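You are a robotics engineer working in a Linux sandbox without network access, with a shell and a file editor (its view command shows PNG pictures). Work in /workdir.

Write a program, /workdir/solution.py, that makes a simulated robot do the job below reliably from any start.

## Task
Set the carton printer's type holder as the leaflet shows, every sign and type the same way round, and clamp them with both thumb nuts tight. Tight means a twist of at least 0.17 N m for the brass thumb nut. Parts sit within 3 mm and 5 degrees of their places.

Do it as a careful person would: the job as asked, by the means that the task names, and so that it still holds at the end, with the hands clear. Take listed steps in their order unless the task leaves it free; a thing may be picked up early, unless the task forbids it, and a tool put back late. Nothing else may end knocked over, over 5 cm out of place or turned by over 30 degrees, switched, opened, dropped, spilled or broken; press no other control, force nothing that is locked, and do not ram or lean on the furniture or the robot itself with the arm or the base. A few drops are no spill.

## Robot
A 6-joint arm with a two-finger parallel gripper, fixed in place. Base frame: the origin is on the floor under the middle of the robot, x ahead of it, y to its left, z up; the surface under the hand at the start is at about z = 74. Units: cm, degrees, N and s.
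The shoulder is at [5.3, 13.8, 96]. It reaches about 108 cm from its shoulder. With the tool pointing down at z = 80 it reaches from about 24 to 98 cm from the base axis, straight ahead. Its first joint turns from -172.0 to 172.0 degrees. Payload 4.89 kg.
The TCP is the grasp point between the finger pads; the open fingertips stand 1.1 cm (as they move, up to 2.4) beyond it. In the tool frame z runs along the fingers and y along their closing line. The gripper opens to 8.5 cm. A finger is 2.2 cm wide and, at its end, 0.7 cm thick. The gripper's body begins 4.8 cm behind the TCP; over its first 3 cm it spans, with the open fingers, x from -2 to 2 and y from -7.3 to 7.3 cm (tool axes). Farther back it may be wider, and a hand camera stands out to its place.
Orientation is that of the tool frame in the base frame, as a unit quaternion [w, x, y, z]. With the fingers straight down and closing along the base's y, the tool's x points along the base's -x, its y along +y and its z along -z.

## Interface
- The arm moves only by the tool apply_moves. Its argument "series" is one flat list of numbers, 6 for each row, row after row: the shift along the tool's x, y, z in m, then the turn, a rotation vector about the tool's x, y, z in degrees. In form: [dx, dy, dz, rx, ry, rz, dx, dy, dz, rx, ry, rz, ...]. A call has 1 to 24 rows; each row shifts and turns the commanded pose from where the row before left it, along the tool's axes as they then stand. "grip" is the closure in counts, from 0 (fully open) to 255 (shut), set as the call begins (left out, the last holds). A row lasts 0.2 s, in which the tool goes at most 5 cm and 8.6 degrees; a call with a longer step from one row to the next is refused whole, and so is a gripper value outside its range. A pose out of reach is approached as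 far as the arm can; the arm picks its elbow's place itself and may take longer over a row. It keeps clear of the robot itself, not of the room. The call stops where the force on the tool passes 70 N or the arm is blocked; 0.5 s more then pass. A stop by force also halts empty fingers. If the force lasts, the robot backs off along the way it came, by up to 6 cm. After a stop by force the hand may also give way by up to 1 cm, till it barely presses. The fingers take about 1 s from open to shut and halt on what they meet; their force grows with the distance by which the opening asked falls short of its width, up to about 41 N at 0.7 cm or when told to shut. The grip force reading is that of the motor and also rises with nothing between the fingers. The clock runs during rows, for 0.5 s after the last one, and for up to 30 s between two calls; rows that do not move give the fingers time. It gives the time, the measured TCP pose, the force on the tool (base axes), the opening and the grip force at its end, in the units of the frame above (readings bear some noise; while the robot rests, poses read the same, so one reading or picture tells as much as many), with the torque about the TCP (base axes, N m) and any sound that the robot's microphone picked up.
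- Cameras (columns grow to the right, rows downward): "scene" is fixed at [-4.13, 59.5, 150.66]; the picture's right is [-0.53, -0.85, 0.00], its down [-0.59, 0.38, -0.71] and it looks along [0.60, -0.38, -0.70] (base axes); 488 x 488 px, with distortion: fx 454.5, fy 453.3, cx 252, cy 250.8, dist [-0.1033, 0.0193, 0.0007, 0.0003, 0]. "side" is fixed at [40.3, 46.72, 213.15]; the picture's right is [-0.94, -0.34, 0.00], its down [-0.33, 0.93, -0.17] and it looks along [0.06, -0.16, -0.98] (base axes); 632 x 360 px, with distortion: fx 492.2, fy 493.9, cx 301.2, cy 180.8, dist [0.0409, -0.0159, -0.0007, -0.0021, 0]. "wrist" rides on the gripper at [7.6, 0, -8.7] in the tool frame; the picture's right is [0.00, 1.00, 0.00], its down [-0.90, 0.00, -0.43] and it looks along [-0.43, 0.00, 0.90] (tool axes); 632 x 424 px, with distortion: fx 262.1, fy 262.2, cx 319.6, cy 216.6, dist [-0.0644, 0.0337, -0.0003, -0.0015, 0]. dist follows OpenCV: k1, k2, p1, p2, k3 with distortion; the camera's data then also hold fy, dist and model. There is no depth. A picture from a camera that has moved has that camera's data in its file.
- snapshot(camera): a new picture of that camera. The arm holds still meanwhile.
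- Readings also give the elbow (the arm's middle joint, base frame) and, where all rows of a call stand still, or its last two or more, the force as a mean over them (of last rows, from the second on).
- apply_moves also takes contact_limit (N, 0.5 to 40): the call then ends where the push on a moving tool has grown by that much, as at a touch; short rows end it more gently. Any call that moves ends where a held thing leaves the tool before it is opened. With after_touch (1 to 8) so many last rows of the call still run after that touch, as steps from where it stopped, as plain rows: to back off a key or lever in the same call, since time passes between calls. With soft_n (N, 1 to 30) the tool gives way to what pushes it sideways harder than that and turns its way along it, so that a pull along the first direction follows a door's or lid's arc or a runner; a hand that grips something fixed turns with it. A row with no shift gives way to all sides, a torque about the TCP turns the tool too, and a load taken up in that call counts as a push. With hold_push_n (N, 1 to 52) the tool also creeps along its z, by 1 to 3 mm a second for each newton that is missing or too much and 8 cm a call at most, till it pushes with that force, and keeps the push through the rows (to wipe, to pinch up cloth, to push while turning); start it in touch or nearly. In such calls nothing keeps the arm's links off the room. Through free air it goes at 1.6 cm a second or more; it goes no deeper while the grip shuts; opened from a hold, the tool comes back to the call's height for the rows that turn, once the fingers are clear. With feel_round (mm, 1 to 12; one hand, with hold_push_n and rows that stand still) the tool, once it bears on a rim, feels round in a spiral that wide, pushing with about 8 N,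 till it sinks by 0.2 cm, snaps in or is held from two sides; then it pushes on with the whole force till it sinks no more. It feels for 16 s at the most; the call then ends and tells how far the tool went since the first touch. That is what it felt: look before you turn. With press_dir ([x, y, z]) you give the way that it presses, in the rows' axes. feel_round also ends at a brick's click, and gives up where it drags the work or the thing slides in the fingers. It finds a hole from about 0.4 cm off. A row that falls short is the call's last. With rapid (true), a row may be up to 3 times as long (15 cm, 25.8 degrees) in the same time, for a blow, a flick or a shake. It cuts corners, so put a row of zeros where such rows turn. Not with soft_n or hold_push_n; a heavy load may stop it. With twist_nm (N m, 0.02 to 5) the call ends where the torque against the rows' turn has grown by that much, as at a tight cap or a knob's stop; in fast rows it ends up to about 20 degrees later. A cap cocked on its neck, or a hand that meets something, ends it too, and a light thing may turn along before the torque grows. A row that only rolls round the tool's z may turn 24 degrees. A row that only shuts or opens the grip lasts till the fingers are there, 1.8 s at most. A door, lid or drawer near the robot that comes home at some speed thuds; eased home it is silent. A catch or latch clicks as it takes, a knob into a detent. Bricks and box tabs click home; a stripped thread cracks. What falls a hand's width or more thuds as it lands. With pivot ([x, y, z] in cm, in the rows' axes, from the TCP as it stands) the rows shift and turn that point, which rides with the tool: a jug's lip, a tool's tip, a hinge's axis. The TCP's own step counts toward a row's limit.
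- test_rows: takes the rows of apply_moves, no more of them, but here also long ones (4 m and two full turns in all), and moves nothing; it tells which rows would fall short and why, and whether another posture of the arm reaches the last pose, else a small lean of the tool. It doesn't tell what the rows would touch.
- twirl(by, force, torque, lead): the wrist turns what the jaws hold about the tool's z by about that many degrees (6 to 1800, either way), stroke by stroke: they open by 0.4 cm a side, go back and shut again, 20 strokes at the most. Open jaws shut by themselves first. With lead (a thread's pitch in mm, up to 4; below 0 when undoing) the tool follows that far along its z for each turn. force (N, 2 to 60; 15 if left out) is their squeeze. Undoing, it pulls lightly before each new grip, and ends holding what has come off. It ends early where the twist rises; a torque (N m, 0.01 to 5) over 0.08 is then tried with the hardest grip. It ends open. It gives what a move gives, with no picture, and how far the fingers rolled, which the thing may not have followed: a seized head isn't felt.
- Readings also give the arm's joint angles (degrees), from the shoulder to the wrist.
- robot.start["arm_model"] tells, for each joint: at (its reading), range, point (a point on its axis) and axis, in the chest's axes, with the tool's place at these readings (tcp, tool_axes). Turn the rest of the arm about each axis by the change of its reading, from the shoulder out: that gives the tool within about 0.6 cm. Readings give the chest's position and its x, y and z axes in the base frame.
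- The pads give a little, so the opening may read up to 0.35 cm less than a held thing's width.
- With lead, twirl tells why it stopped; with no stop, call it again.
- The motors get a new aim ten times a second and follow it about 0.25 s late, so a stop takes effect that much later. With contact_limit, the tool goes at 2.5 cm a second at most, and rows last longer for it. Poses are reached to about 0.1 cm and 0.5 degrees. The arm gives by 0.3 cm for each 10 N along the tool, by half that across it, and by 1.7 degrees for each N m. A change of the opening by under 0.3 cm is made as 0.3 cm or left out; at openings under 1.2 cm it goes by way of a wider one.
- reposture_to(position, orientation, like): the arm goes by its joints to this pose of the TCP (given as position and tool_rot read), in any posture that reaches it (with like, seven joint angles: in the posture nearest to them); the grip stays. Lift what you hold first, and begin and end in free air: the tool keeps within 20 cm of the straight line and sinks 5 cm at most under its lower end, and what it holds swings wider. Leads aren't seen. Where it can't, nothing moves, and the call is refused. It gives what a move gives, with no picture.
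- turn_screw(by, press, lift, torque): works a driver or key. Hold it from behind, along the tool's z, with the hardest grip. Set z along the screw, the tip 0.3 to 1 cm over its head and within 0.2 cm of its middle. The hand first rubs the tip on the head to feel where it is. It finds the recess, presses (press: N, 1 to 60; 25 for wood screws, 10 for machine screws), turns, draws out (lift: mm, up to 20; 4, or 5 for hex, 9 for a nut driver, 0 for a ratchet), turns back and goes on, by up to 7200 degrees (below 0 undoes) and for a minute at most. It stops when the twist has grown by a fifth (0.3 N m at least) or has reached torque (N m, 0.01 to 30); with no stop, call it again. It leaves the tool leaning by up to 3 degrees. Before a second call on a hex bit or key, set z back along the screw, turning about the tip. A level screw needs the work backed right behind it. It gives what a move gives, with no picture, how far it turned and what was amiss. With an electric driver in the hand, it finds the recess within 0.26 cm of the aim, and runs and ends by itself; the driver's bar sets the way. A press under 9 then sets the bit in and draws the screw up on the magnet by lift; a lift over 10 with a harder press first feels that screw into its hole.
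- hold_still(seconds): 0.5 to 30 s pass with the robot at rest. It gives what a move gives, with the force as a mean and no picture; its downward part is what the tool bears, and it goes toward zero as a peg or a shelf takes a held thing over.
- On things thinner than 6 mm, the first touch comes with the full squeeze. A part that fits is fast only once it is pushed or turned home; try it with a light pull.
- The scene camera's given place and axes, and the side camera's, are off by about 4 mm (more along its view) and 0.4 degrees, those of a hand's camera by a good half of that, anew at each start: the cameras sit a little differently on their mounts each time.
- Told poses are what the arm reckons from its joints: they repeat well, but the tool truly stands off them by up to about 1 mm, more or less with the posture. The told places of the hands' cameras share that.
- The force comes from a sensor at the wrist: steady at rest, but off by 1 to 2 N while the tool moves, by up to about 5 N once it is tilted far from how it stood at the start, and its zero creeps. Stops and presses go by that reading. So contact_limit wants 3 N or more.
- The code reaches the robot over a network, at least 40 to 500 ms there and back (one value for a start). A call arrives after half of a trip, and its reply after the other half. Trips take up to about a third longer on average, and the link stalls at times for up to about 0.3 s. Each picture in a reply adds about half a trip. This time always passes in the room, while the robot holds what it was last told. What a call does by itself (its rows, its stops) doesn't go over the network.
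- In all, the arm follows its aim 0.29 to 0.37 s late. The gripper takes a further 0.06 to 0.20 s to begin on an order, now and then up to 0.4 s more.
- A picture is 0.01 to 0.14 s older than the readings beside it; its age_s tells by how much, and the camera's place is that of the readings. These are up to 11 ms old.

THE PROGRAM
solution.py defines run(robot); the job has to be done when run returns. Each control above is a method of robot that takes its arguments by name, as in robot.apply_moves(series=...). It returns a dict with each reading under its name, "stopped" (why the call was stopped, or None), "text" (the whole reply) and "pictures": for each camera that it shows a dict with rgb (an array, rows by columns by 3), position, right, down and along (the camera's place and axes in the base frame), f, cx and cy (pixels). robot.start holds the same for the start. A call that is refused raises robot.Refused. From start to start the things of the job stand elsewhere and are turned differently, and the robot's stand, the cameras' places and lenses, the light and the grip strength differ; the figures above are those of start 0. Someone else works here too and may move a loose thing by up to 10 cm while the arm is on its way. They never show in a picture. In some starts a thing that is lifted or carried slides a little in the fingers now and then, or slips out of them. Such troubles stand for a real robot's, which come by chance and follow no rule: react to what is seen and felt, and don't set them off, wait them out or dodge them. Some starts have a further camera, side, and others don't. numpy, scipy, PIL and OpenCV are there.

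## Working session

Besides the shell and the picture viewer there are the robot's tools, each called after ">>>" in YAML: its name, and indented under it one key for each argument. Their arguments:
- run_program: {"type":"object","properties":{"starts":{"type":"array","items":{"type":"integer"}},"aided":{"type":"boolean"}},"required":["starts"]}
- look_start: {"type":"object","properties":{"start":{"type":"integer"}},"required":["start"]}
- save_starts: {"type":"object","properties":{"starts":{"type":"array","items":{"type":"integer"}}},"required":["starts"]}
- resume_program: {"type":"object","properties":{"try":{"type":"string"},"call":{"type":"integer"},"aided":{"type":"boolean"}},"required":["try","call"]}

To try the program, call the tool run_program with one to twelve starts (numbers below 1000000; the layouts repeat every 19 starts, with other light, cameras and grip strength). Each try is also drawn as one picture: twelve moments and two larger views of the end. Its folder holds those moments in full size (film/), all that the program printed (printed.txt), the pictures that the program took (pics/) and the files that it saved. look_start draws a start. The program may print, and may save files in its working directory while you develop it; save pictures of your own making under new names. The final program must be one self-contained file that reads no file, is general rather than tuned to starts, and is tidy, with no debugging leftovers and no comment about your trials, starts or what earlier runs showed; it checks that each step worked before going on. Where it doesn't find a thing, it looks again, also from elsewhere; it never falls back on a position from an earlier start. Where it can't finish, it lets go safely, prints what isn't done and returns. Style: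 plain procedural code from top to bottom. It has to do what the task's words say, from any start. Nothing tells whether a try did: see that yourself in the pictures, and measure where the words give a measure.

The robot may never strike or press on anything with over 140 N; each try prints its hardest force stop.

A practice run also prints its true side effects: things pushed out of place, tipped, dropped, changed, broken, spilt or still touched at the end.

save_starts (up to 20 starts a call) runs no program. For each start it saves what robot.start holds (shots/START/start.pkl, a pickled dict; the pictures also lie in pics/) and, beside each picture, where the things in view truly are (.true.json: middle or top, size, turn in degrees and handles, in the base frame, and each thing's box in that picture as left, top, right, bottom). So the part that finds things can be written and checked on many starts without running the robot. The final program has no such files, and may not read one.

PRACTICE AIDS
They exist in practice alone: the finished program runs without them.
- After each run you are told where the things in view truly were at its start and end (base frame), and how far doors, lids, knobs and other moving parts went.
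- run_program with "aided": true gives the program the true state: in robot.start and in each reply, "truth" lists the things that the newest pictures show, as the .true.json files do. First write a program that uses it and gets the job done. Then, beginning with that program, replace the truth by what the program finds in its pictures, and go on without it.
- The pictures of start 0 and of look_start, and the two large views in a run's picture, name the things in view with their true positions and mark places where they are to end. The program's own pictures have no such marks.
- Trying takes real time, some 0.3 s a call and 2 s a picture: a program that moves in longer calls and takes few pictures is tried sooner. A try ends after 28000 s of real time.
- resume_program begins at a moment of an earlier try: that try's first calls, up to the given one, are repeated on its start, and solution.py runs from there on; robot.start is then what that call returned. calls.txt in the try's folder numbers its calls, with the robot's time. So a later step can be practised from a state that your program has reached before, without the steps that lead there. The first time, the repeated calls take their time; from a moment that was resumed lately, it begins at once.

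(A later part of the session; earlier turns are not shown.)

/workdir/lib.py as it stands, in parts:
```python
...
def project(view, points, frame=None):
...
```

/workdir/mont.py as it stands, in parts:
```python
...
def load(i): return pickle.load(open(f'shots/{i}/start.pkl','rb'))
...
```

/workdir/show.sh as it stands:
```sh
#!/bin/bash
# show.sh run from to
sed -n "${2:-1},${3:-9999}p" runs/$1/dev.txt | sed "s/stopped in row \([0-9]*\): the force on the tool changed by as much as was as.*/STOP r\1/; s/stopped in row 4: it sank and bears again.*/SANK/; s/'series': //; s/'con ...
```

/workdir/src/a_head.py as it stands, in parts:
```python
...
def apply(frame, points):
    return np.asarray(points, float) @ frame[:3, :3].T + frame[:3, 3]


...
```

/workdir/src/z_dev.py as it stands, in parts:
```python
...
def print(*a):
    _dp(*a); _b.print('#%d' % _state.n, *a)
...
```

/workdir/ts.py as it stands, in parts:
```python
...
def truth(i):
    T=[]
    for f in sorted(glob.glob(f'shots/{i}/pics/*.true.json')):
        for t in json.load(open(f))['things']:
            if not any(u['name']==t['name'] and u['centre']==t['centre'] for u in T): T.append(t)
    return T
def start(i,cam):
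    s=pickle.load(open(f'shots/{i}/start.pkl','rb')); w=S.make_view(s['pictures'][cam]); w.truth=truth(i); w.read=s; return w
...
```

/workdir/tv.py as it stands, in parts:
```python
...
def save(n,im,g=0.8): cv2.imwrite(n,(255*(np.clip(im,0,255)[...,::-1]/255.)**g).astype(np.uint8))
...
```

```bash
cd /workdir; n=$(grep -n "#19 " runs/015_start9/dev.txt | head -1 | cut -d: -f1); ./show.sh 015_start9 $n $((n+85)) 170
```

```text
   #19 43s {2} -> [25.47 37.78 81.  ] h-153.5 gap 6.04 F[0.1, 0.1, 1.2]  
   #20 46s {9, cl: 6} -> [25.53 37.8  77.28] h-153.5 gap 6.04 F[0.0, 0.0, 0.8]  
   #21 48s {1, 'grip': 255} -> [25.53 37.8  77.29] h-153.5 gap 4.40 F[0.1, -0.2, 0.6]  
   #22 snap
 measure_load [0.09 0.01 3.29] y0.3 l0.0 q0.97 true [([25.5, 37.8, 75.5], -153.0, 0)]
   #23 49s {3} -> [25.42 37.79 81.92] h-153.5 gap 4.40 F[0.1, -0.7, -0.7]  
   #24 53s {15} -> [62.69 40.95 81.95] h-47.0 gap 4.40 F[-0.2, -0.2, -0.6]  
   #25 snap
 measure_load [0.4  0.01 3.29] y0.4 l0.0 q0.28 true [([62.8, 40.9, 79.8], -47.0, 1)]
DEV slid glass 0.09 -> 0.40 [([62.8, 40.9, 79.8], -47.0, 1)]
 follow_holder [-0.03 -0.01  0.  ] y0.1 l0.0 q1.00
   #26 56s {2} -> [62.37 41.24 81.97] h-46.6 gap 4.40 F[0.2, -0.4, -0.2]  
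   #27 58s {7, cl: 5} -> [62.35 41.26 79.28] h-46.6 gap 4.40 F[0.2, -0.2, 0.4] STOP r7
 underside_height 1.99
   #28 60s {13, cl: 5} -> [62.35 41.26 79.28] h-46.6 gap 4.40 F[0.1, 0.1, 0.5] STOP r5
 underside_height 1.99
   #29 72s {4, 'hold_push_n': 8, 'feel_round': 3} -> [62.63 40.96 78.8 ] h-47.0 gap 4.40 F[0.4, 2.0, 0.6] SANK
   #30 73s {1, 'grip': 99} -> [62.62 40.96 78.79] h-47.0 gap 5.28 F[0.0, 0.6, 0.0]  
   #31 74s {2} -> [62.6  40.95 81.09] h-47.0 gap 5.28 F[0.0, 0.1, -0.6]  
   #32 75s {2} -> [62.65 40.96 84.98] h-47.0 gap 5.28 F[0.0, 0.2, -0.5]  
   #33 snap
 in_pocket glass True [ 0.06 -0.04  0.  ] y-0.3 l0.0 q1.00 true [([62.7, 40.9, 76.6], -47.0, 0)]
   #34 77s {1, 'grip': 255} -> [62.65 40.96 84.97] h-47.0 gap 0.00 F[0.0, 0.2, -0.4]  
   #35 78s {2} -> [62.68 40.98 81.12] h-47.0 gap 0.00 F[-0.3, 0.0, 0.5]  
   #36 81s {12, cl: 6} -> [62.7  40.97 80.48] h-47.0 gap 0.00 F[0.7, 0.0, 1.1] STOP r12
   #37 82s {2} -> [62.69 40.96 81.08] h-47.0 gap 0.00 F[0.4, 0.4, -0.5]  
 top_height 4.10
   #38 84s {1, 'grip': 75} -> [62.69 40.96 81.08] h-47.0 gap 6.04 F[0.3, 0.2, -0.6]  
   #39 88s {12} -> [24.74 55.47 84.  ] h-81.5 gap 6.04 F[0.3, -0.4, 0.1]  
   #40 snap
 take_stock arrows [24.74 55.52 74.  ] y-81.7 l0.0
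 approach arrows turn 0 open 6.0 score 0.60 [24.74 55.52 74.  ] y-81.7 l0.0 true [([24.8, 55.6, 75.5], -82.0, 0)]
   #41 90s {2} -> [24.71 55.53 81.03] h-81.5 gap 6.04 F[-0.1, 0.0, 0.4]  
   #42 92s {9, cl: 6} -> [24.68 55.5  77.26] h-81.5 gap 6.04 F[-0.1, 0.2, 0.8]  
   #43 95s {1, 'grip': 255} -> [24.68 55.5  77.28] h-81.5 gap 4.40 F[-0.3, 0.3, 1.0]  
   #44 snap
 measure_load [0.01 0.02 3.28] y0.2 l0.0 q0.96 true [([24.7, 55.6, 75.5], -82.0, 0)]
   #45 96s {3} -> [24.71 55.51 81.93] h-81.5 gap 4.40 F[0.2, 0.0, -0.9]  
   #46 100s {13} -> [66.38 36.99 81.92] h-46.9 gap 4.40 F[-0.5, 0.4, -0.1]  
   #47 snap
 measure_load [ 0.51 -0.08  3.28] y-0.0 l0.0 q0.49 true [([66.4, 37.0, 79.5], -47.0, 3)]
DEV slid arrows 0.01 -> 0.51 [([66.4, 37.0, 79.5], -47.0, 3)]
 follow_holder [-0.07 -0.01  0.  ] y-0.1 l0.0 q1.00
   #48 103s {2} -> [65.93 37.42 81.92] h-47.4 gap 4.40 F[0.1, 0.0, -0.5]  
   #49 104s {7, cl: 5} -> [65.95 37.41 81.71] h-47.3 gap 4.40 F[0.2, 0.3, 0.5] STOP r3
 underside_height 4.43
   #50 105s {24, cl: 5} -> [65.96 37.41 81.7 ] h-47.3 gap 4.40 F[0.3, 0.5, 0.7] STOP r5
 underside_height 4.42
   #51 123s {4, 'hold_push_n': 8, 'feel_round': 3} -> [65.76 37.27 81.46] h-48.0 gap 4.40 F[1.5, -3.8, 7.3]  
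   #52 125s {1, 'grip': 99} -> [65.76 37.27 81.48] h-48.0 gap 5.28 F[0.4, -0.4, 0.2]  
   #53 126s {2} -> [65.71 37.45 84.59] h-47.0 gap 5.28 F[0.3, -0.1, -0.4]  
   #54 snap
 in_pocket arrows False [-0.24  0.09  0.  ] y1.1 l0.0 q0.18 true [([65.6, 36.8, 77.1], -42.0, 0)]
arrows has not gone home in its pocket
   #55 128s {1, 'grip': 75} -> [65.71 37.44 84.61] h-47.0 gap 6.00 F[0.2, 0.3, -0.4]  
   #56 129s {2} -> [66.17 36.9  88.25] h-48.0 gap 6.00 F[-0.3, -0.1, -0.3]  
   #57 snap
 take_stock 
arrows is not where it was
   #58 131s {1, 'grip': 63} -> [66.17 36.91 88.23] h-48.0 gap 6.40 F[-0.4, 0.1, -0.3]  
   #59 136s {19} -> [45.52 64.63 83.95] h174.3 gap 6.40 F[0.1, -0.2, 0.5]  
   #60 snap
 take_stock umbrella [45.47 64.67 74.  ] y84.4 l0.0
 approach umbrella turn 90 open 6.4 score 0.10 [45.47 64.67 74.  ] y84.4 l0.0 true [([45.5, 64.7, 75.5], 84.0, 0)]
   #61 138s {2} -> [45.51 64.64 81.  ] h174.3 gap 6.40 F[0.1, 0.1, 0.5]  
   #62 140s {9, cl: 6} -> [45.53 64.64 77.24] h174.3 gap 6.40 F[-0.1, -0.2, 0.5]  
   #63 143s {1, 'grip': 255} -> [45.53 64.64 77.25] h174.3 gap 4.80 F[-0.1, 0.0, 0.6]  
   #64 snap
 measure_load [0.11 0.01 3.25] y90.2 l0.0 q0.97 true [([45.5, 64.7, 75.5], 84.0, 0)]
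   #65 144s {3} -> [45.54 64.66 81.89] h174.3 gap 4.80 F[-0.1, -0.1, -0.9]  
umbrella has to be taken afresh from a free place on the table
   #66 147s {7} -> [39.82 56.49 81.88] h133.1 gap 4.80 F[0.2, 0.5, -0.4]  
   #67 151s {21, cl: 5} -> [39.86 56.5  77.28] h133.1 gap 4.80 F[0.4, 0.3, 1.4] STOP r18
   #68 152s {1, 'grip': 75} -> [39.86 56.49 77.28] h133.1 gap 6.00 F[0.4, 0.0, 0.8]  
   #69 154s {2} -> [39.86 56.49 81.1 ] h133.1 gap 6.00 F[-0.1, 0.3, 0.3]  
   #70 157s {13} -> [39.81 56.6  83.98] h-137.3 gap 6.00 F[-0.4, 0.2, -0.2]  
   #71 snap
 take_stock umbrella [39.78 56.54 74.  ] y43.0 l0.0
 approach umbrella turn 180 open 6.0 score 0.60 [39.78 56.54 74.  ] y43.0 l0.0 true [([39.8, 56.6, 75.5], 43.0, 0)]
   #72 159s {2} -> [39.71 56.51 81.06] h-137.4 gap 6.00 F[-0.2, -0.4, 0.4]  
   #73 162s {9, cl: 6} -> [39.77 56.55 77.24] h-137.4 gap 6.00 F[-0.1, 0.7, 0.8]  
   #74 164s {1, 'grip': 255} -> [39.77 56.55 77.26] h-136.9 gap 4.40 F[0.0, 0.5, 0.8]  
   #75 snap
 measure_load [0.02 0.01 3.26] y-179.9 l0.0 q0.96 true [([39.8, 56.6, 75.5], 43.0, 0)]
   #76 166s {3} -> [39.73 56.53 82.02] h-136.9 gap 4.40 F[0.3, -0.3, -0.4]  
   #77 169s {13} -> [58.93 44.86 81.95] h133.1 gap 4.40 F[0.0, 0.2, -0.1]  
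```

View /workdir/runs/015_start9/film.png

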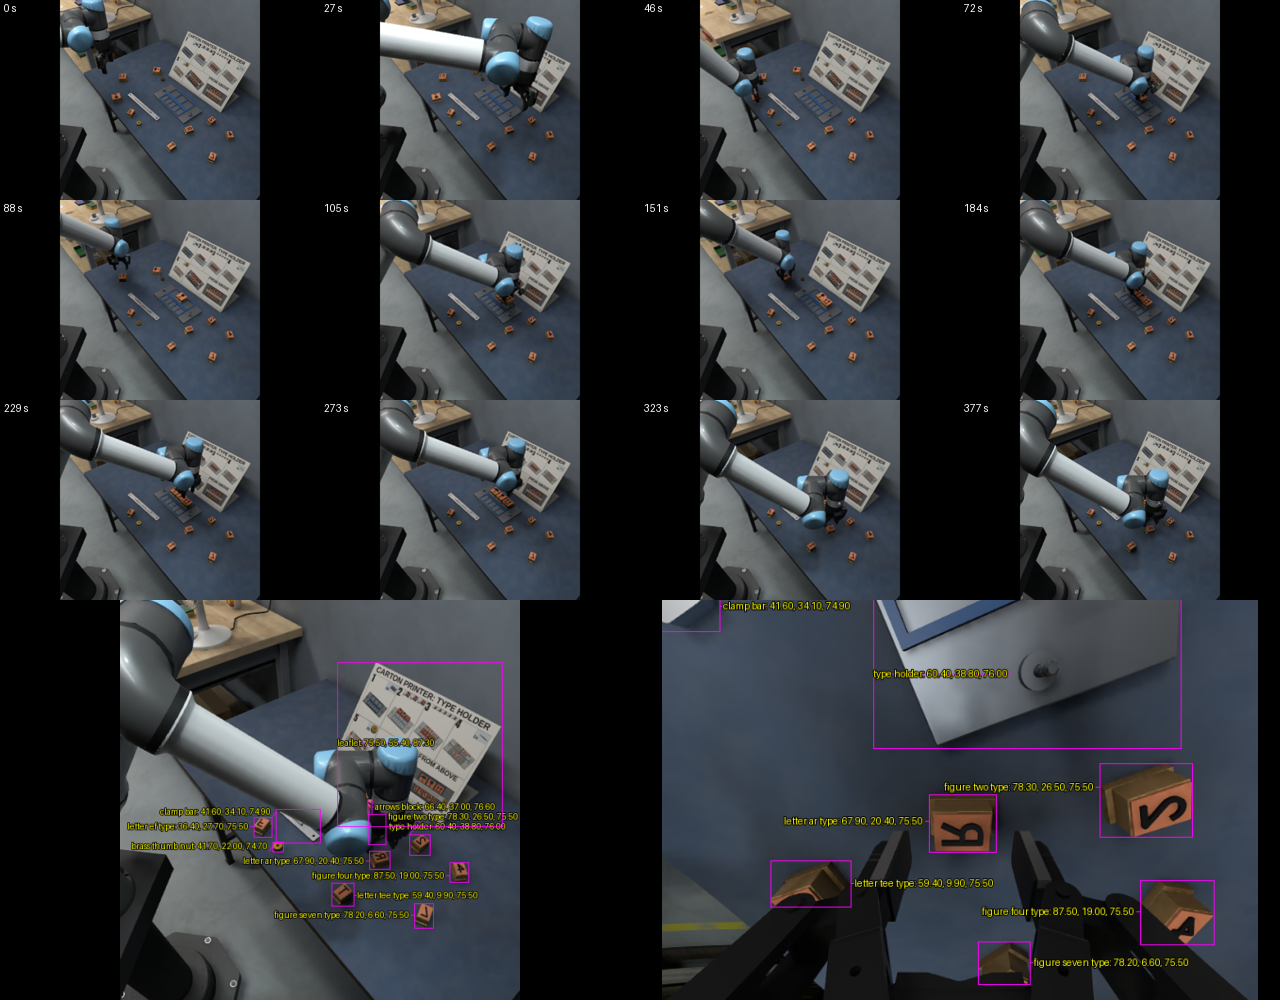

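```bash
cd /workdir; n=$(grep -n "#97 " runs/015_start9/dev.txt | head -1 | cut -d: -f1); ./show.sh 015_start9 $n $((n+24)) 170; echo ...; n=$(grep -n "#136 " runs/015_start9/dev.txt | head -1 | cut -d: -f1); ./show.sh 015_start9 $n $((n+42)) 190
```

```text
   #97 snap
 take_stock 7 [78.12  6.52 74.  ] y160.7 l0.0; 4 [87.5  18.93 74.  ] y11.0 l0.0; arrows [65.02 37.25 74.  ] y-42.5 l0.0; R [67.37 20.16 74.  ] y-64.6 l0.0; 2 [78.97 27.05
   #98 218s {1, 'grip': 75} -> [ 82.61  29.52 103.14] h-136.9 gap 6.00 F[-0.5, 0.1, -0.8]  
   #99 221s {12} -> [65.75 36.66 84.03] h137.3 gap 6.00 F[0.5, 0.0, -0.2]  
   #100 snap
 take_stock T [66.53 35.11 74.  ] y137.8 l0.0
arrows is not where it was
   #101 224s {4} -> [69.47 33.23 91.1 ] h137.4 gap 6.00 F[-0.3, 0.0, 0.1]  
   #102 snap
 take_stock 2 [78.88 27.04 74.  ] y-45.5 l0.0
 take_stock 2 [78.04 27.68 75.5 ] y-45.6 l0.0; arrows [65.59 36.76 75.5 ] y-42.4 l0.0
   #103 229s {3} -> [65.62 36.85 85.52] h137.4 gap 6.00 F[0.1, 0.3, 0.4]  
   #104 snap
 take_stock arrows [65.63 36.71 75.5 ] y-42.2 l0.0
 approach arrows turn 180 open 6.0 score 0.60 [65.63 36.71 75.5 ] y-42.2 l0.0 true [([65.6, 36.8, 77.1], -42.0, 0)]
   #105 232s {3} -> [65.64 36.78 81.03] h138.1 gap 6.00 F[0.1, -0.2, 0.4]  
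   #106 234s {6, cl: 6} -> [65.62 36.79 78.82] h138.1 gap 6.00 F[0.3, -0.3, 0.8]  
   #107 236s {1, 'grip': 255} -> [65.62 36.79 78.84] h138.1 gap 4.40 F[0.1, -0.1, 0.9]  
   #108 snap
 measure_load [-0.06  0.    3.34] y-179.7 l0.0 q1.00 true [([65.7, 36.8, 77.1], -42.0, 0)]
   #109 237s {2} -> [65.65 36.78 82.03] h138.1 gap 4.40 F[0.1, 0.4, -1.0]  
arrows has to be taken afresh from a free place on the table
   #110 240s {7} -> [55.36 17.78 81.97] h132.9 gap 4.40 F[0.3, 0.7, -0.3]  
   #111 244s {22, cl: 5} -> [55.39 17.79 77.24] h133.0 gap 4.40 F[-0.3, 0.1, 1.2] STOP r19
   #112 246s {1, 'grip': 87} -> [55.39 17.79 77.24] h133.0 gap 5.60 F[-0.3, 0.1, 0.4]  
...
   #136 280s {1, 'grip': 99} -> [66.45 37.03 81.04] h133.0 gap 5.24 F[0.0, 0.0, -0.3]  
   #137 282s {5} -> [78.   27.64 85.53] h134.4 gap 5.24 F[-0.1, -0.2, 0.8]  
   #138 snap
 take_stock 2 [78.47 27.63 75.5 ] y-45.6 l0.0; R [67.88 21.32 75.5 ] y-64.6 l0.0; 4 [86.18 20.16 75.5 ] y10.5 l0.0
 approach 2 turn 180 open 5.2 score 0.60 [78.47 27.63 75.5 ] y-45.6 l0.0 true [([79.0, 27.1, 75.5], -45.0, 0)]
   #139 285s {3} -> [78.47 27.63 81.08] h134.4 gap 5.24 F[-0.1, 0.0, 0.5]  
   #140 287s {6, cl: 6} -> [78.43 27.61 79.  ] h134.4 gap 5.24 F[0.0, -0.2, 0.6]  
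   #141 289s {1, 'grip': 255} -> [78.49 27.59 79.36] h134.5 gap 0.00 F[-0.5, -0.6, 6.8]  
   #142 291s {1, 'grip': 99} -> [78.49 27.6  79.33] h134.5 gap 5.24 F[-0.2, -0.1, 0.3]  
the fingers did not close on 2 as they should
   #143 292s {2} -> [78.49 27.6  80.75] h134.5 gap 5.24 F[0.0, 0.3, -0.1]  
   #144 294s {5} -> [78.47 27.59 85.45] h134.4 gap 5.24 F[-0.2, 0.0, 0.0]  
   #145 snap
 take_stock 4 [86.19 20.2  75.5 ] y10.4 l0.0; R [67.8  21.29 75.5 ] y-64.9 l0.0
2 is not where it was
   #146 297s {5} -> [67.79 21.33 85.55] h114.9 gap 5.24 F[0.8, 0.3, -0.3]  
   #147 snap
 take_stock 2 [77.16 26.58 75.5 ] y-45.8 l0.0; R [67.1  20.82 75.5 ] y-64.7 l0.0
 approach R turn 180 open 5.2 score 0.60 [67.1  20.82 75.5 ] y-64.7 l0.0 true [([67.4, 20.2, 75.5], -64.0, 0)]
   #148 300s {3} -> [67.05 20.85 81.15] h115.0 gap 5.24 F[0.1, 0.0, 0.6]  
   #149 302s {6, cl: 6} -> [67.07 20.88 79.04] h115.0 gap 5.24 F[-0.1, -0.5, 1.2]  
   #150 304s {1, 'grip': 255} -> [67.09 20.88 79.21] h115.0 gap 2.52 F[-0.3, -0.5, 3.9]  
   #151 306s {1, 'grip': 99} -> [67.09 20.86 79.  ] h115.0 gap 5.24 F[0.0, 0.0, 0.6]  
the fingers did not close on R as they should
   #152 307s {2} -> [67.09 20.88 81.06] h115.0 gap 5.24 F[0.3, 0.0, -0.2]  
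   #153 308s {3} -> [67.06 20.82 85.53] h115.5 gap 5.24 F[-0.3, -0.3, -0.1]  
   #154 snap
 take_stock 2 [77.06 26.56 75.5 ] y-45.7 l0.0; T [59.69 11.44 75.5 ] y-45.4 l0.0; R [67.76 21.19 75.5 ] y-66.1 l0.0
 approach R turn 180 open 5.2 score 0.60 [67.76 21.19 75.5 ] y-66.1 l0.0 true [([68.2, 20.6, 75.5], -66.0, 0)]
   #155 312s {3} -> [67.74 21.19 81.07] h114.0 gap 5.24 F[-0.3, -0.4, 1.2]  
   #156 313s {6, cl: 6} -> [67.72 21.2  79.02] h114.0 gap 5.24 F[0.2, -0.1, 0.7]  
   #157 315s {1, 'grip': 255} -> [67.72 21.2  79.2 ] h114.0 gap 2.52 F[-0.2, 0.3, 4.7]  
   #158 317s {1, 'grip': 99} -> [67.72 21.2  79.2 ] h114.0 gap 5.24 F[0.4, 0.1, 0.5]  
the fingers did not close on R as they should
   #159 318s {2} -> [67.76 21.19 80.89] h114.0 gap 5.24 F[0.2, 0.1, -0.3]  
   #160 320s {5} -> [67.75 21.1  85.51] h114.0 gap 5.24 F[-0.4, 0.1, -0.1]  
   #161 snap
 take_stock 2 [77.14 26.57 75.5 ] y-45.7 l0.0; R [67.71 21.13 75.5 ] y-66.7 l0.0
 approach R turn 180 open 5.2 score 0.60 [67.71 21.13 75.5 ] y-66.7 l0.0 true [([68.1, 20.5, 75.5], -66.0, 0)]
   #162 323s {3} -> [67.68 21.1  81.06] h113.5 gap 5.24 F[0.5, -0.1, 0.9]  
   #163 325s {6, cl: 6} -> [67.65 21.1  78.98] h113.5 gap 5.24 F[0.5, 0.0, 0.6]  
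   #164 327s {1, 'grip': 255} -> [67.7  21.11 79.21] h113.5 gap 2.52 F[0.0, -0.3, 5.6]  
   #165 329s {1, 'grip': 99} -> [67.7  21.11 79.22] h113.5 gap 5.24 F[0.3, -0.2, 0.5]  
```

```bash
cd /workdir; grep -A3 -B3 "DEV slid" runs/015_start7/dev.txt | cut -c1-170; grep -B3 -A1 "#154\|#10 " runs/015_start7/dev.txt | cut -c1-170;  grep -B4 "holder is not" runs/015_start5/dev.txt | cut -c1-170; grep -h "top_height" runs/015_start*/dev.txt | awk '{printf "%s ", $2}'; echo; for s in 5 6 7 8 9 10; do grep follow_holder runs/015_start$s/dev.txt | awk '{printf "%s ", $NF}' | tr -d q; echo; done
```

```text
   #117 211s apply {'series': 1} -> [59.05 40.   82.23] h-45.5 gap 3.61 F[-0.3, 0.5, 0.0]  
   #118 snap
 measure_load [0.26 0.02 3.51] y0.4 l0.0 q1.00 true [([59.0, 40.1, 79.9], -46.0, 0)]
DEV slid F 0.03 -> 0.26 [([59.0, 40.1, 79.9], -46.0, 0)]
 follow_holder [0.01 0.04 0.  ] y-0.0 l0.0 q0.96
   #119 212s apply {'series': 2} -> [58.8  40.22 82.19] h-45.5 gap 3.61 F[-0.2, 0.2, -0.1]  
   #120 214s apply {'series': 7, 'contact_limit': 5} -> [58.78 40.22 79.44] h-45.0 gap 3.61 F[-0.3, 0.5, 1.2] stopped in row 7: the force on the tool changed by as much a
   #8 17s apply {'series': 13} -> [61.72 42.31 86.51] h-46.1 gap 8.51 F[-0.2, 0.2, 0.2]  
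   #9 snap
 calibrate [ 7.84  0.22 -9.05] [-0.13 -0.15 -0.06] [63.8  40.22 74.  ] y-45.7 l0.0 leaflet [ 3.86 19.7  -0.44] y-11.0 l0.0
   #10 21s apply {'series': 13} -> [ 83.23  32.68 101.08] h-125.1 gap 8.51 F[-1.1, 0.1, 0.1]  
the arm was stopped on its way: the pose is out of reach
--
   #152 264s apply {'series': 2} -> [65.72 33.2  81.03] h-45.6 gap 0.00 F[0.1, 0.6, 0.6]  
 top_height 4.16
   #153 266s apply {'series': 1, 'grip': 99} -> [65.71 33.15 81.04] h-45.5 gap 5.28 F[0.1, 0.3, 0.5]  
   #154 270s apply {'series': 13} -> [96.16 17.84 83.72] h-134.4 gap 5.28 F[0.3, 0.3, -0.1]  
the arm was stopped on its way: the pose is out of reach
   #233 395s apply {'series': 2, 'contact_limit': 5} -> [58.71 31.95 81.01] h-52.9 gap 2.44 F[0.1, 0.2, -0.1]  
   #234 snap
 measure_load [0.18 0.03 2.69] y-0.0 l0.0 q0.87 true [([58.9, 31.8, 79.0], 171.0, 1), ([32.5, 23.4, 74.7], -113.0, 0)]
 follow_holder None q0.00
the holder is not where it was
--
   #249 426s apply {'series': 1} -> [58.62 31.94 81.45] h-52.8 gap 2.48 F[-0.9, 0.6, 0.0]  
   #250 snap
 measure_load [0.2  0.02 2.79] y-0.0 l0.0 q0.91 true [([58.8, 31.8, 79.4], 178.0, 0), ([32.5, 23.4, 74.7], -113.0, 0)]
 follow_holder None q0.00
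the holder is not where it was
--
   #281 489s apply {'series': 23} -> [72.91 13.02 81.48] h127.2 gap 2.48 F[0.5, 0.4, 0.1]  
   #282 snap
 measure_load [0.22 0.02 2.76] y-0.0 l0.0 q0.96 true [([58.9, 31.8, 78.0], -174.0, 0), ([72.9, 13.1, 79.4], 75.0, 1)]
 follow_holder None q0.38
the holder is not where it was
4.10 4.10 4.08 4.09 4.10 4.09 4.10 4.11 3.80 4.09 4.08 4.08 4.09 4.07 4.08 4.08 4.08 3.78 4.09 4.09 4.07 4.09 4.09 4.09 4.08 4.09 3.79 4.13 4.16 4.15 4.16 4.15 4.16 4.11 4.09 4.09 4.09 4.09 4.08 4.10 4.09 3.80 4.10 4.09 4.12 
0.95 0.94 0.99 1.00 0.93 0.94 0.93 0.92 0.89 0.91 0.92 0.88 0.90 0.89 0.69 0.65 0.87 0.87 0.71 0.00 0.00 0.46 0.57 0.38 0.96 0.90 
0.99 0.91 0.98 0.96 0.90 0.94 0.94 0.81 0.94 0.82 0.92 0.84 0.96 0.97 0.97 1.00 0.92 0.94 0.63 0.80 0.86 0.73 
0.99 0.80 0.99 0.94 0.90 0.78 0.96 0.91 0.96 1.00 0.89 
0.98 0.67 0.73 0.74 1.00 0.92 0.98 0.98 0.95 0.96 0.95 0.85 0.88 0.50 0.96 0.94 0.94 0.89 0.76 0.95 0.87 0.92 0.91 0.83 0.85 0.68 
1.00 1.00 0.99 0.87 0.94 0.73 
0.99 0.98 1.00 0.94 0.95 0.94 0.78 0.97 0.93 0.97 0.93 0.94 0.83 0.83 0.77 0.89 0.90 0.86 0.85 0.71 0.78 0.73 
```

```bash
cd /workdir; export OMP_NUM_THREADS=1; python - <<'E'
import pickle,numpy as np,ts,lib as S
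np.set_printoptions(suppress=True,precision=2,linewidth=200)
s=pickle.load(open('shots/7/start.pkl','rb')); print(s.keys()); print(s['arm_model']); print({k:v for k,v in s.items() if 'chest' in k})
for i in range(38):
    s=pickle.load(open(f'shots/{i}/start.pkl','rb')); m=s['arm_model']; b=np.array(m['point'][0][:2]); T=ts.truth(i)
    r=sorted([(round(float(np.hypot(*(np.array(t['centre'][:2])-b))),1),t['name'][:12]) for t in T if t['name']!='leaflet'])
    print(i,b,m['point'][1][2],s.get('chest position'),r[0],r[-2:])
E
grep -h -B1 "out of reach" runs/01[45]*/dev.txt runs/014*/printed.txt | grep "#" | cut -c1-100 | sort -u -k7,9
```

```text
dict_keys(['stopped', 'text', 'clock', 'position', 'tool_rot', 'wrist_force', 'ft_torque', 'finger_gap', 'finger_force', 'joint angles', 'elbow', 'chest position', 'chest axes', 'pictures', 'arm_model'])
{'at': [-13.59, -0.35, 0.0, 101.24, 100.72, 90.1, -13.84], 'range': [[-170.0, 170.0], [-95.0, 112.0], [0.0, 0.0], [2.0, 164.0], [-66.0, 273.0], [-170.0, 170.0], [-175.0, 175.0]], 'point': [[6.0, 0.0, 0.0], [9.24, 13.41, 0.0], [9.24, 13.41, 0.0], [5.91, 0.74, 42.5], [43.32, -8.31, 35.09], [46.31, 4.04, 35.09], [56.0, 1.68, 25.06]], 'axis': [[0.0, 0.0, 1.0], [0.235, 0.972, 0.0], [0.0, 0.0, 0.0], [0.235, 0.972, 0.0], [-0.235, -0.972, 0.0], [-0.972, 0.235, 0.0031], [-0.0034, -0.0009, -1.0]], 'slides': [False, False, False, False, False, False, False], 'tcp': [55.95, 1.67, 10.86], 'tool_axes': [[-1.0, -0.0043, 0.0034], [-0.0043, 1.0, -0.0009], [-0.0034, -0.0009, -1.0]]}
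{'chest position': [0.0, -0.0, 96.0], 'chest axes': [[1.0, 0.0, 0.0], [0.0, 1.0, 0.0], [0.0, 0.0, 1.0]]}
0 [6. 0.] 0.0 [-0.0, -0.02, 96.01] (36.5, 'glass block') [(69.7, 'letter ar ty'), (77.5, 'figure seven')]
1 [6. 0.] 0.0 [-0.02, 0.0, 95.99] (43.0, 'arrows block') [(75.1, 'figure four '), (77.9, 'figure two t')]
2 [6. 0.] 0.0 [-0.02, -0.01, 96.0] (49.9, 'figure two t') [(89.3, 'figure four '), (92.2, 'letter ar ty')]
3 [6. 0.] 0.0 [-0.0, 0.01, 96.0] (34.3, 'glass block') [(76.3, 'figure four '), (89.4, 'figure seven')]
4 [6. 0.] 0.0 [0.0, 0.02, 96.01] (37.8, 'glass block') [(74.6, 'figure four '), (78.7, 'figure seven')]
5 [6. 0.] 0.0 [0.0, 0.01, 96.0] (35.4, 'brass thumb ') [(72.2, 'figure four '), (80.0, 'letter ar ty')]
6 [6. 0.] 0.0 [0.01, 0.01, 96.0] (45.2, 'clamp bar') [(71.5, 'umbrella blo'), (75.9, 'letter ar ty')]
7 [6. 0.] 0.0 [0.0, -0.0, 96.0] (53.4, 'brass thumb ') [(83.5, 'umbrella blo'), (93.4, 'figure two t')]
8 [6. 0.] 0.0 [0.01, 0.01, 96.01] (45.0, 'umbrella blo') [(78.0, 'figure seven'), (91.8, 'figure four ')]
9 [6. 0.] 0.0 [0.01, -0.0, 96.01] (41.1, 'letter ef ty') [(77.9, 'figure two t'), (83.7, 'figure four ')]
10 [6. 0.] 0.0 [0.0, 0.01, 96.01] (31.1, 'umbrella blo') [(76.4, 'figure four '), (83.3, 'figure two t')]
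11 [6. 0.] 0.0 [0.02, -0.01, 96.01] (49.3, 'clamp bar') [(79.6, 'arrows block'), (86.2, 'letter ar ty')]
12 [6. 0.] 0.0 [0.01, 0.01, 96.0] (40.0, 'letter ef ty') [(82.3, 'arrows block'), (90.4, 'letter ar ty')]
13 [6. 0.] 0.0 [-0.01, -0.01, 96.0] (50.9, 'letter ef ty') [(81.7, 'figure two t'), (87.9, 'figure seven')]
14 [6. 0.] 0.0 [0.01, -0.01, 96.01] (40.7, 'letter ef ty') [(79.8, 'figure four '), (88.3, 'letter ar ty')]
15 [6. 0.] 0.0 [-0.01, -0.0, 95.98] (44.5, 'brass thumb ') [(88.2, 'umbrella blo'), (91.5, 'letter ar ty')]
16 [6. 0.] 0.0 [-0.0, 0.01, 96.0] (31.1, 'arrows block') [(68.4, 'brass thumb '), (71.3, 'figure seven')]
17 [6. 0.] 0.0 [0.01, 0.01, 96.0] (41.0, 'brass thumb ') [(78.0, 'figure seven'), (88.2, 'figure four ')]
18 [6. 0.] 0.0 [-0.01, -0.01, 95.99] (51.1, 'brass thumb ') [(89.1, 'letter ar ty'), (93.0, 'figure seven')]
19 [6. 0.] 0.0 [-0.02, 0.02, 96.01] (36.5, 'glass block') [(69.7, 'letter ar ty'), (77.5, 'figure seven')]
20 [6. 0.] 0.0 [0.0, -0.01, 96.01] (43.0, 'arrows block') [(75.1, 'figure four '), (77.9, 'figure two t')]
21 [6. 0.] 0.0 [0.01, 0.02, 96.0] (49.9, 'figure two t') [(89.3, 'figure four '), (92.2, 'letter ar ty')]
22 [6. 0.] 0.0 [0.01, -0.01, 96.01] (34.3, 'glass block') [(76.3, 'figure four '), (89.4, 'figure seven')]
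23 [6. 0.] 0.0 [-0.01, -0.02, 96.0] (37.8, 'glass block') [(74.6, 'figure four '), (78.7, 'figure seven')]
24 [6. 0.] 0.0 [0.01, 0.0, 96.0] (35.4, 'brass thumb ') [(72.2, 'figure four '), (80.0, 'letter ar ty')]
25 [6. 0.] 0.0 [-0.0, -0.0, 96.01] (45.2, 'clamp bar') [(71.5, 'umbrella blo'), (75.9, 'letter ar ty')]
26 [6. 0.] 0.0 [0.01, -0.01, 95.99] (53.4, 'brass thumb ') [(83.5, 'umbrella blo'), (93.4, 'figure two t')]
27 [6. 0.] 0.0 [0.0, 0.0, 96.02] (45.0, 'umbrella blo') [(78.0, 'figure seven'), (91.8, 'figure four ')]
28 [6. 0.] 0.0 [-0.01, 0.01, 95.99] (41.1, 'letter ef ty') [(77.9, 'figure two t'), (83.7, 'figure four ')]
29 [6. 0.] 0.0 [-0.0, -0.01, 95.97] (31.1, 'umbrella blo') [(76.4, 'figure four '), (83.3, 'figure two t')]
30 [6. 0.] 0.0 [0.0, 0.01, 96.0] (49.3, 'clamp bar') [(79.6, 'arrows block'), (86.2, 'letter ar ty')]
31 [6. 0.] 0.0 [-0.0, 0.01, 96.0] (40.0, 'letter ef ty') [(82.3, 'arrows block'), (90.4, 'letter ar ty')]
32 [6. 0.] 0.0 [0.0, -0.01, 96.01] (50.8, 'letter ef ty') [(81.7, 'figure two t'), (87.9, 'figure seven')]
33 [6. 0.] 0.0 [-0.0, -0.0, 96.0] (40.7, 'letter ef ty') [(79.8, 'figure four '), (88.2, 'letter ar ty')]
34 [6. 0.] 0.0 [-0.0, -0.01, 95.99] (44.5, 'brass thumb ') [(88.1, 'umbrella blo'), (91.5, 'letter ar ty')]
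35 [6. 0.] 0.0 [-0.01, 0.01, 96.0] (31.1, 'arrows block') [(68.4, 'brass thumb '), (71.3, 'figure seven')]
36 [6. 0.] 0.0 [-0.01, -0.02, 95.98] (41.0, 'brass thumb ') [(78.0, 'figure seven'), (88.2, 'figure four ')]
37 [6. 0.] 0.0 [-0.01, 0.01, 96.0] (51.1, 'brass thumb ') [(89.1, 'letter ar ty'), (93.0, 'figure seven')]
   #10 21s apply {'series': 13} -> [ 83.23  32.68 101.08] h-125.1 gap 8.51 F[-1.1, 0.1, 0.1]  
   #10 22s apply {'series': 13} -> [ 84.97  29.56 100.66] h-121.4 gap 8.52 F[-0.5, -0.3, 0.0]  
   #203 364s apply {'series': 24} -> [87.62 27.4  95.52] h152.1 gap 1.49 F[0.1, 0.2, -0.3]  
   #154 270s apply {'series': 13} -> [96.16 17.84 83.72] h-134.4 gap 5.28 F[0.3, 0.3, -0.1]  
   #155 271s apply {'series': 2} -> [96.25 17.83 83.79] h-134.8 gap 5.28 F[0.2, 0.5, 0.2]  
   #156 272s apply {'series': 2} -> [96.29 17.67 83.8 ] h-135.3 gap 5.28 F[0.3, 0.7, 0.5]  
   #157 273s apply {'series': 2} -> [96.35 17.64 83.81] h-135.3 gap 5.28 F[0.1, 0.4, 0.3]  
   #158 274s apply {'series': 2} -> [96.42 17.58 83.79] h-135.8 gap 5.28 F[0.5, 0.6, 0.7]  
   #159 275s apply {'series': 2} -> [96.43 17.58 83.79] h-135.8 gap 5.28 F[0.5, 0.8, 0.7]  
   #160 276s apply {'series': 2} -> [96.46 17.45 83.79] h-136.3 gap 5.28 F[0.5, 0.3, 0.9]  
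```

```bash
cd /workdir; export OMP_NUM_THREADS=1; cat > t11.py <<'E'
import numpy as np,cv2,ts,lib as S
from tv import top,save
ims=[]
for i in range(19):
    w=ts.start(i,'scene'); H=ts.tp(w,'type holder'); H[2,3]=74
    st=np.arange(-48,48,1/3.); sy=np.arange(25,-40,-1/3.); G=np.stack(np.broadcast_arrays(st[None],sy[:,None],0),-1); uv=S.project(w,S.apply(H,G)).astype(np.float32)
    im=cv2.remap(w.rgb,uv[...,0],uv[...,1],cv2.INTER_LINEAR)
    cv2.rectangle(im,((48-27)*3,(25-3)*3),((48+27)*3,(25+21)*3),(255,255,0),1); ims.append(im)
ims.append(ims[0]*0)
save('a0.png',np.vstack([np.hstack(ims[k*4:k*4+4]) for k in range(5)]),0.7)
E
python t11.py
```

```text
(no output)
```

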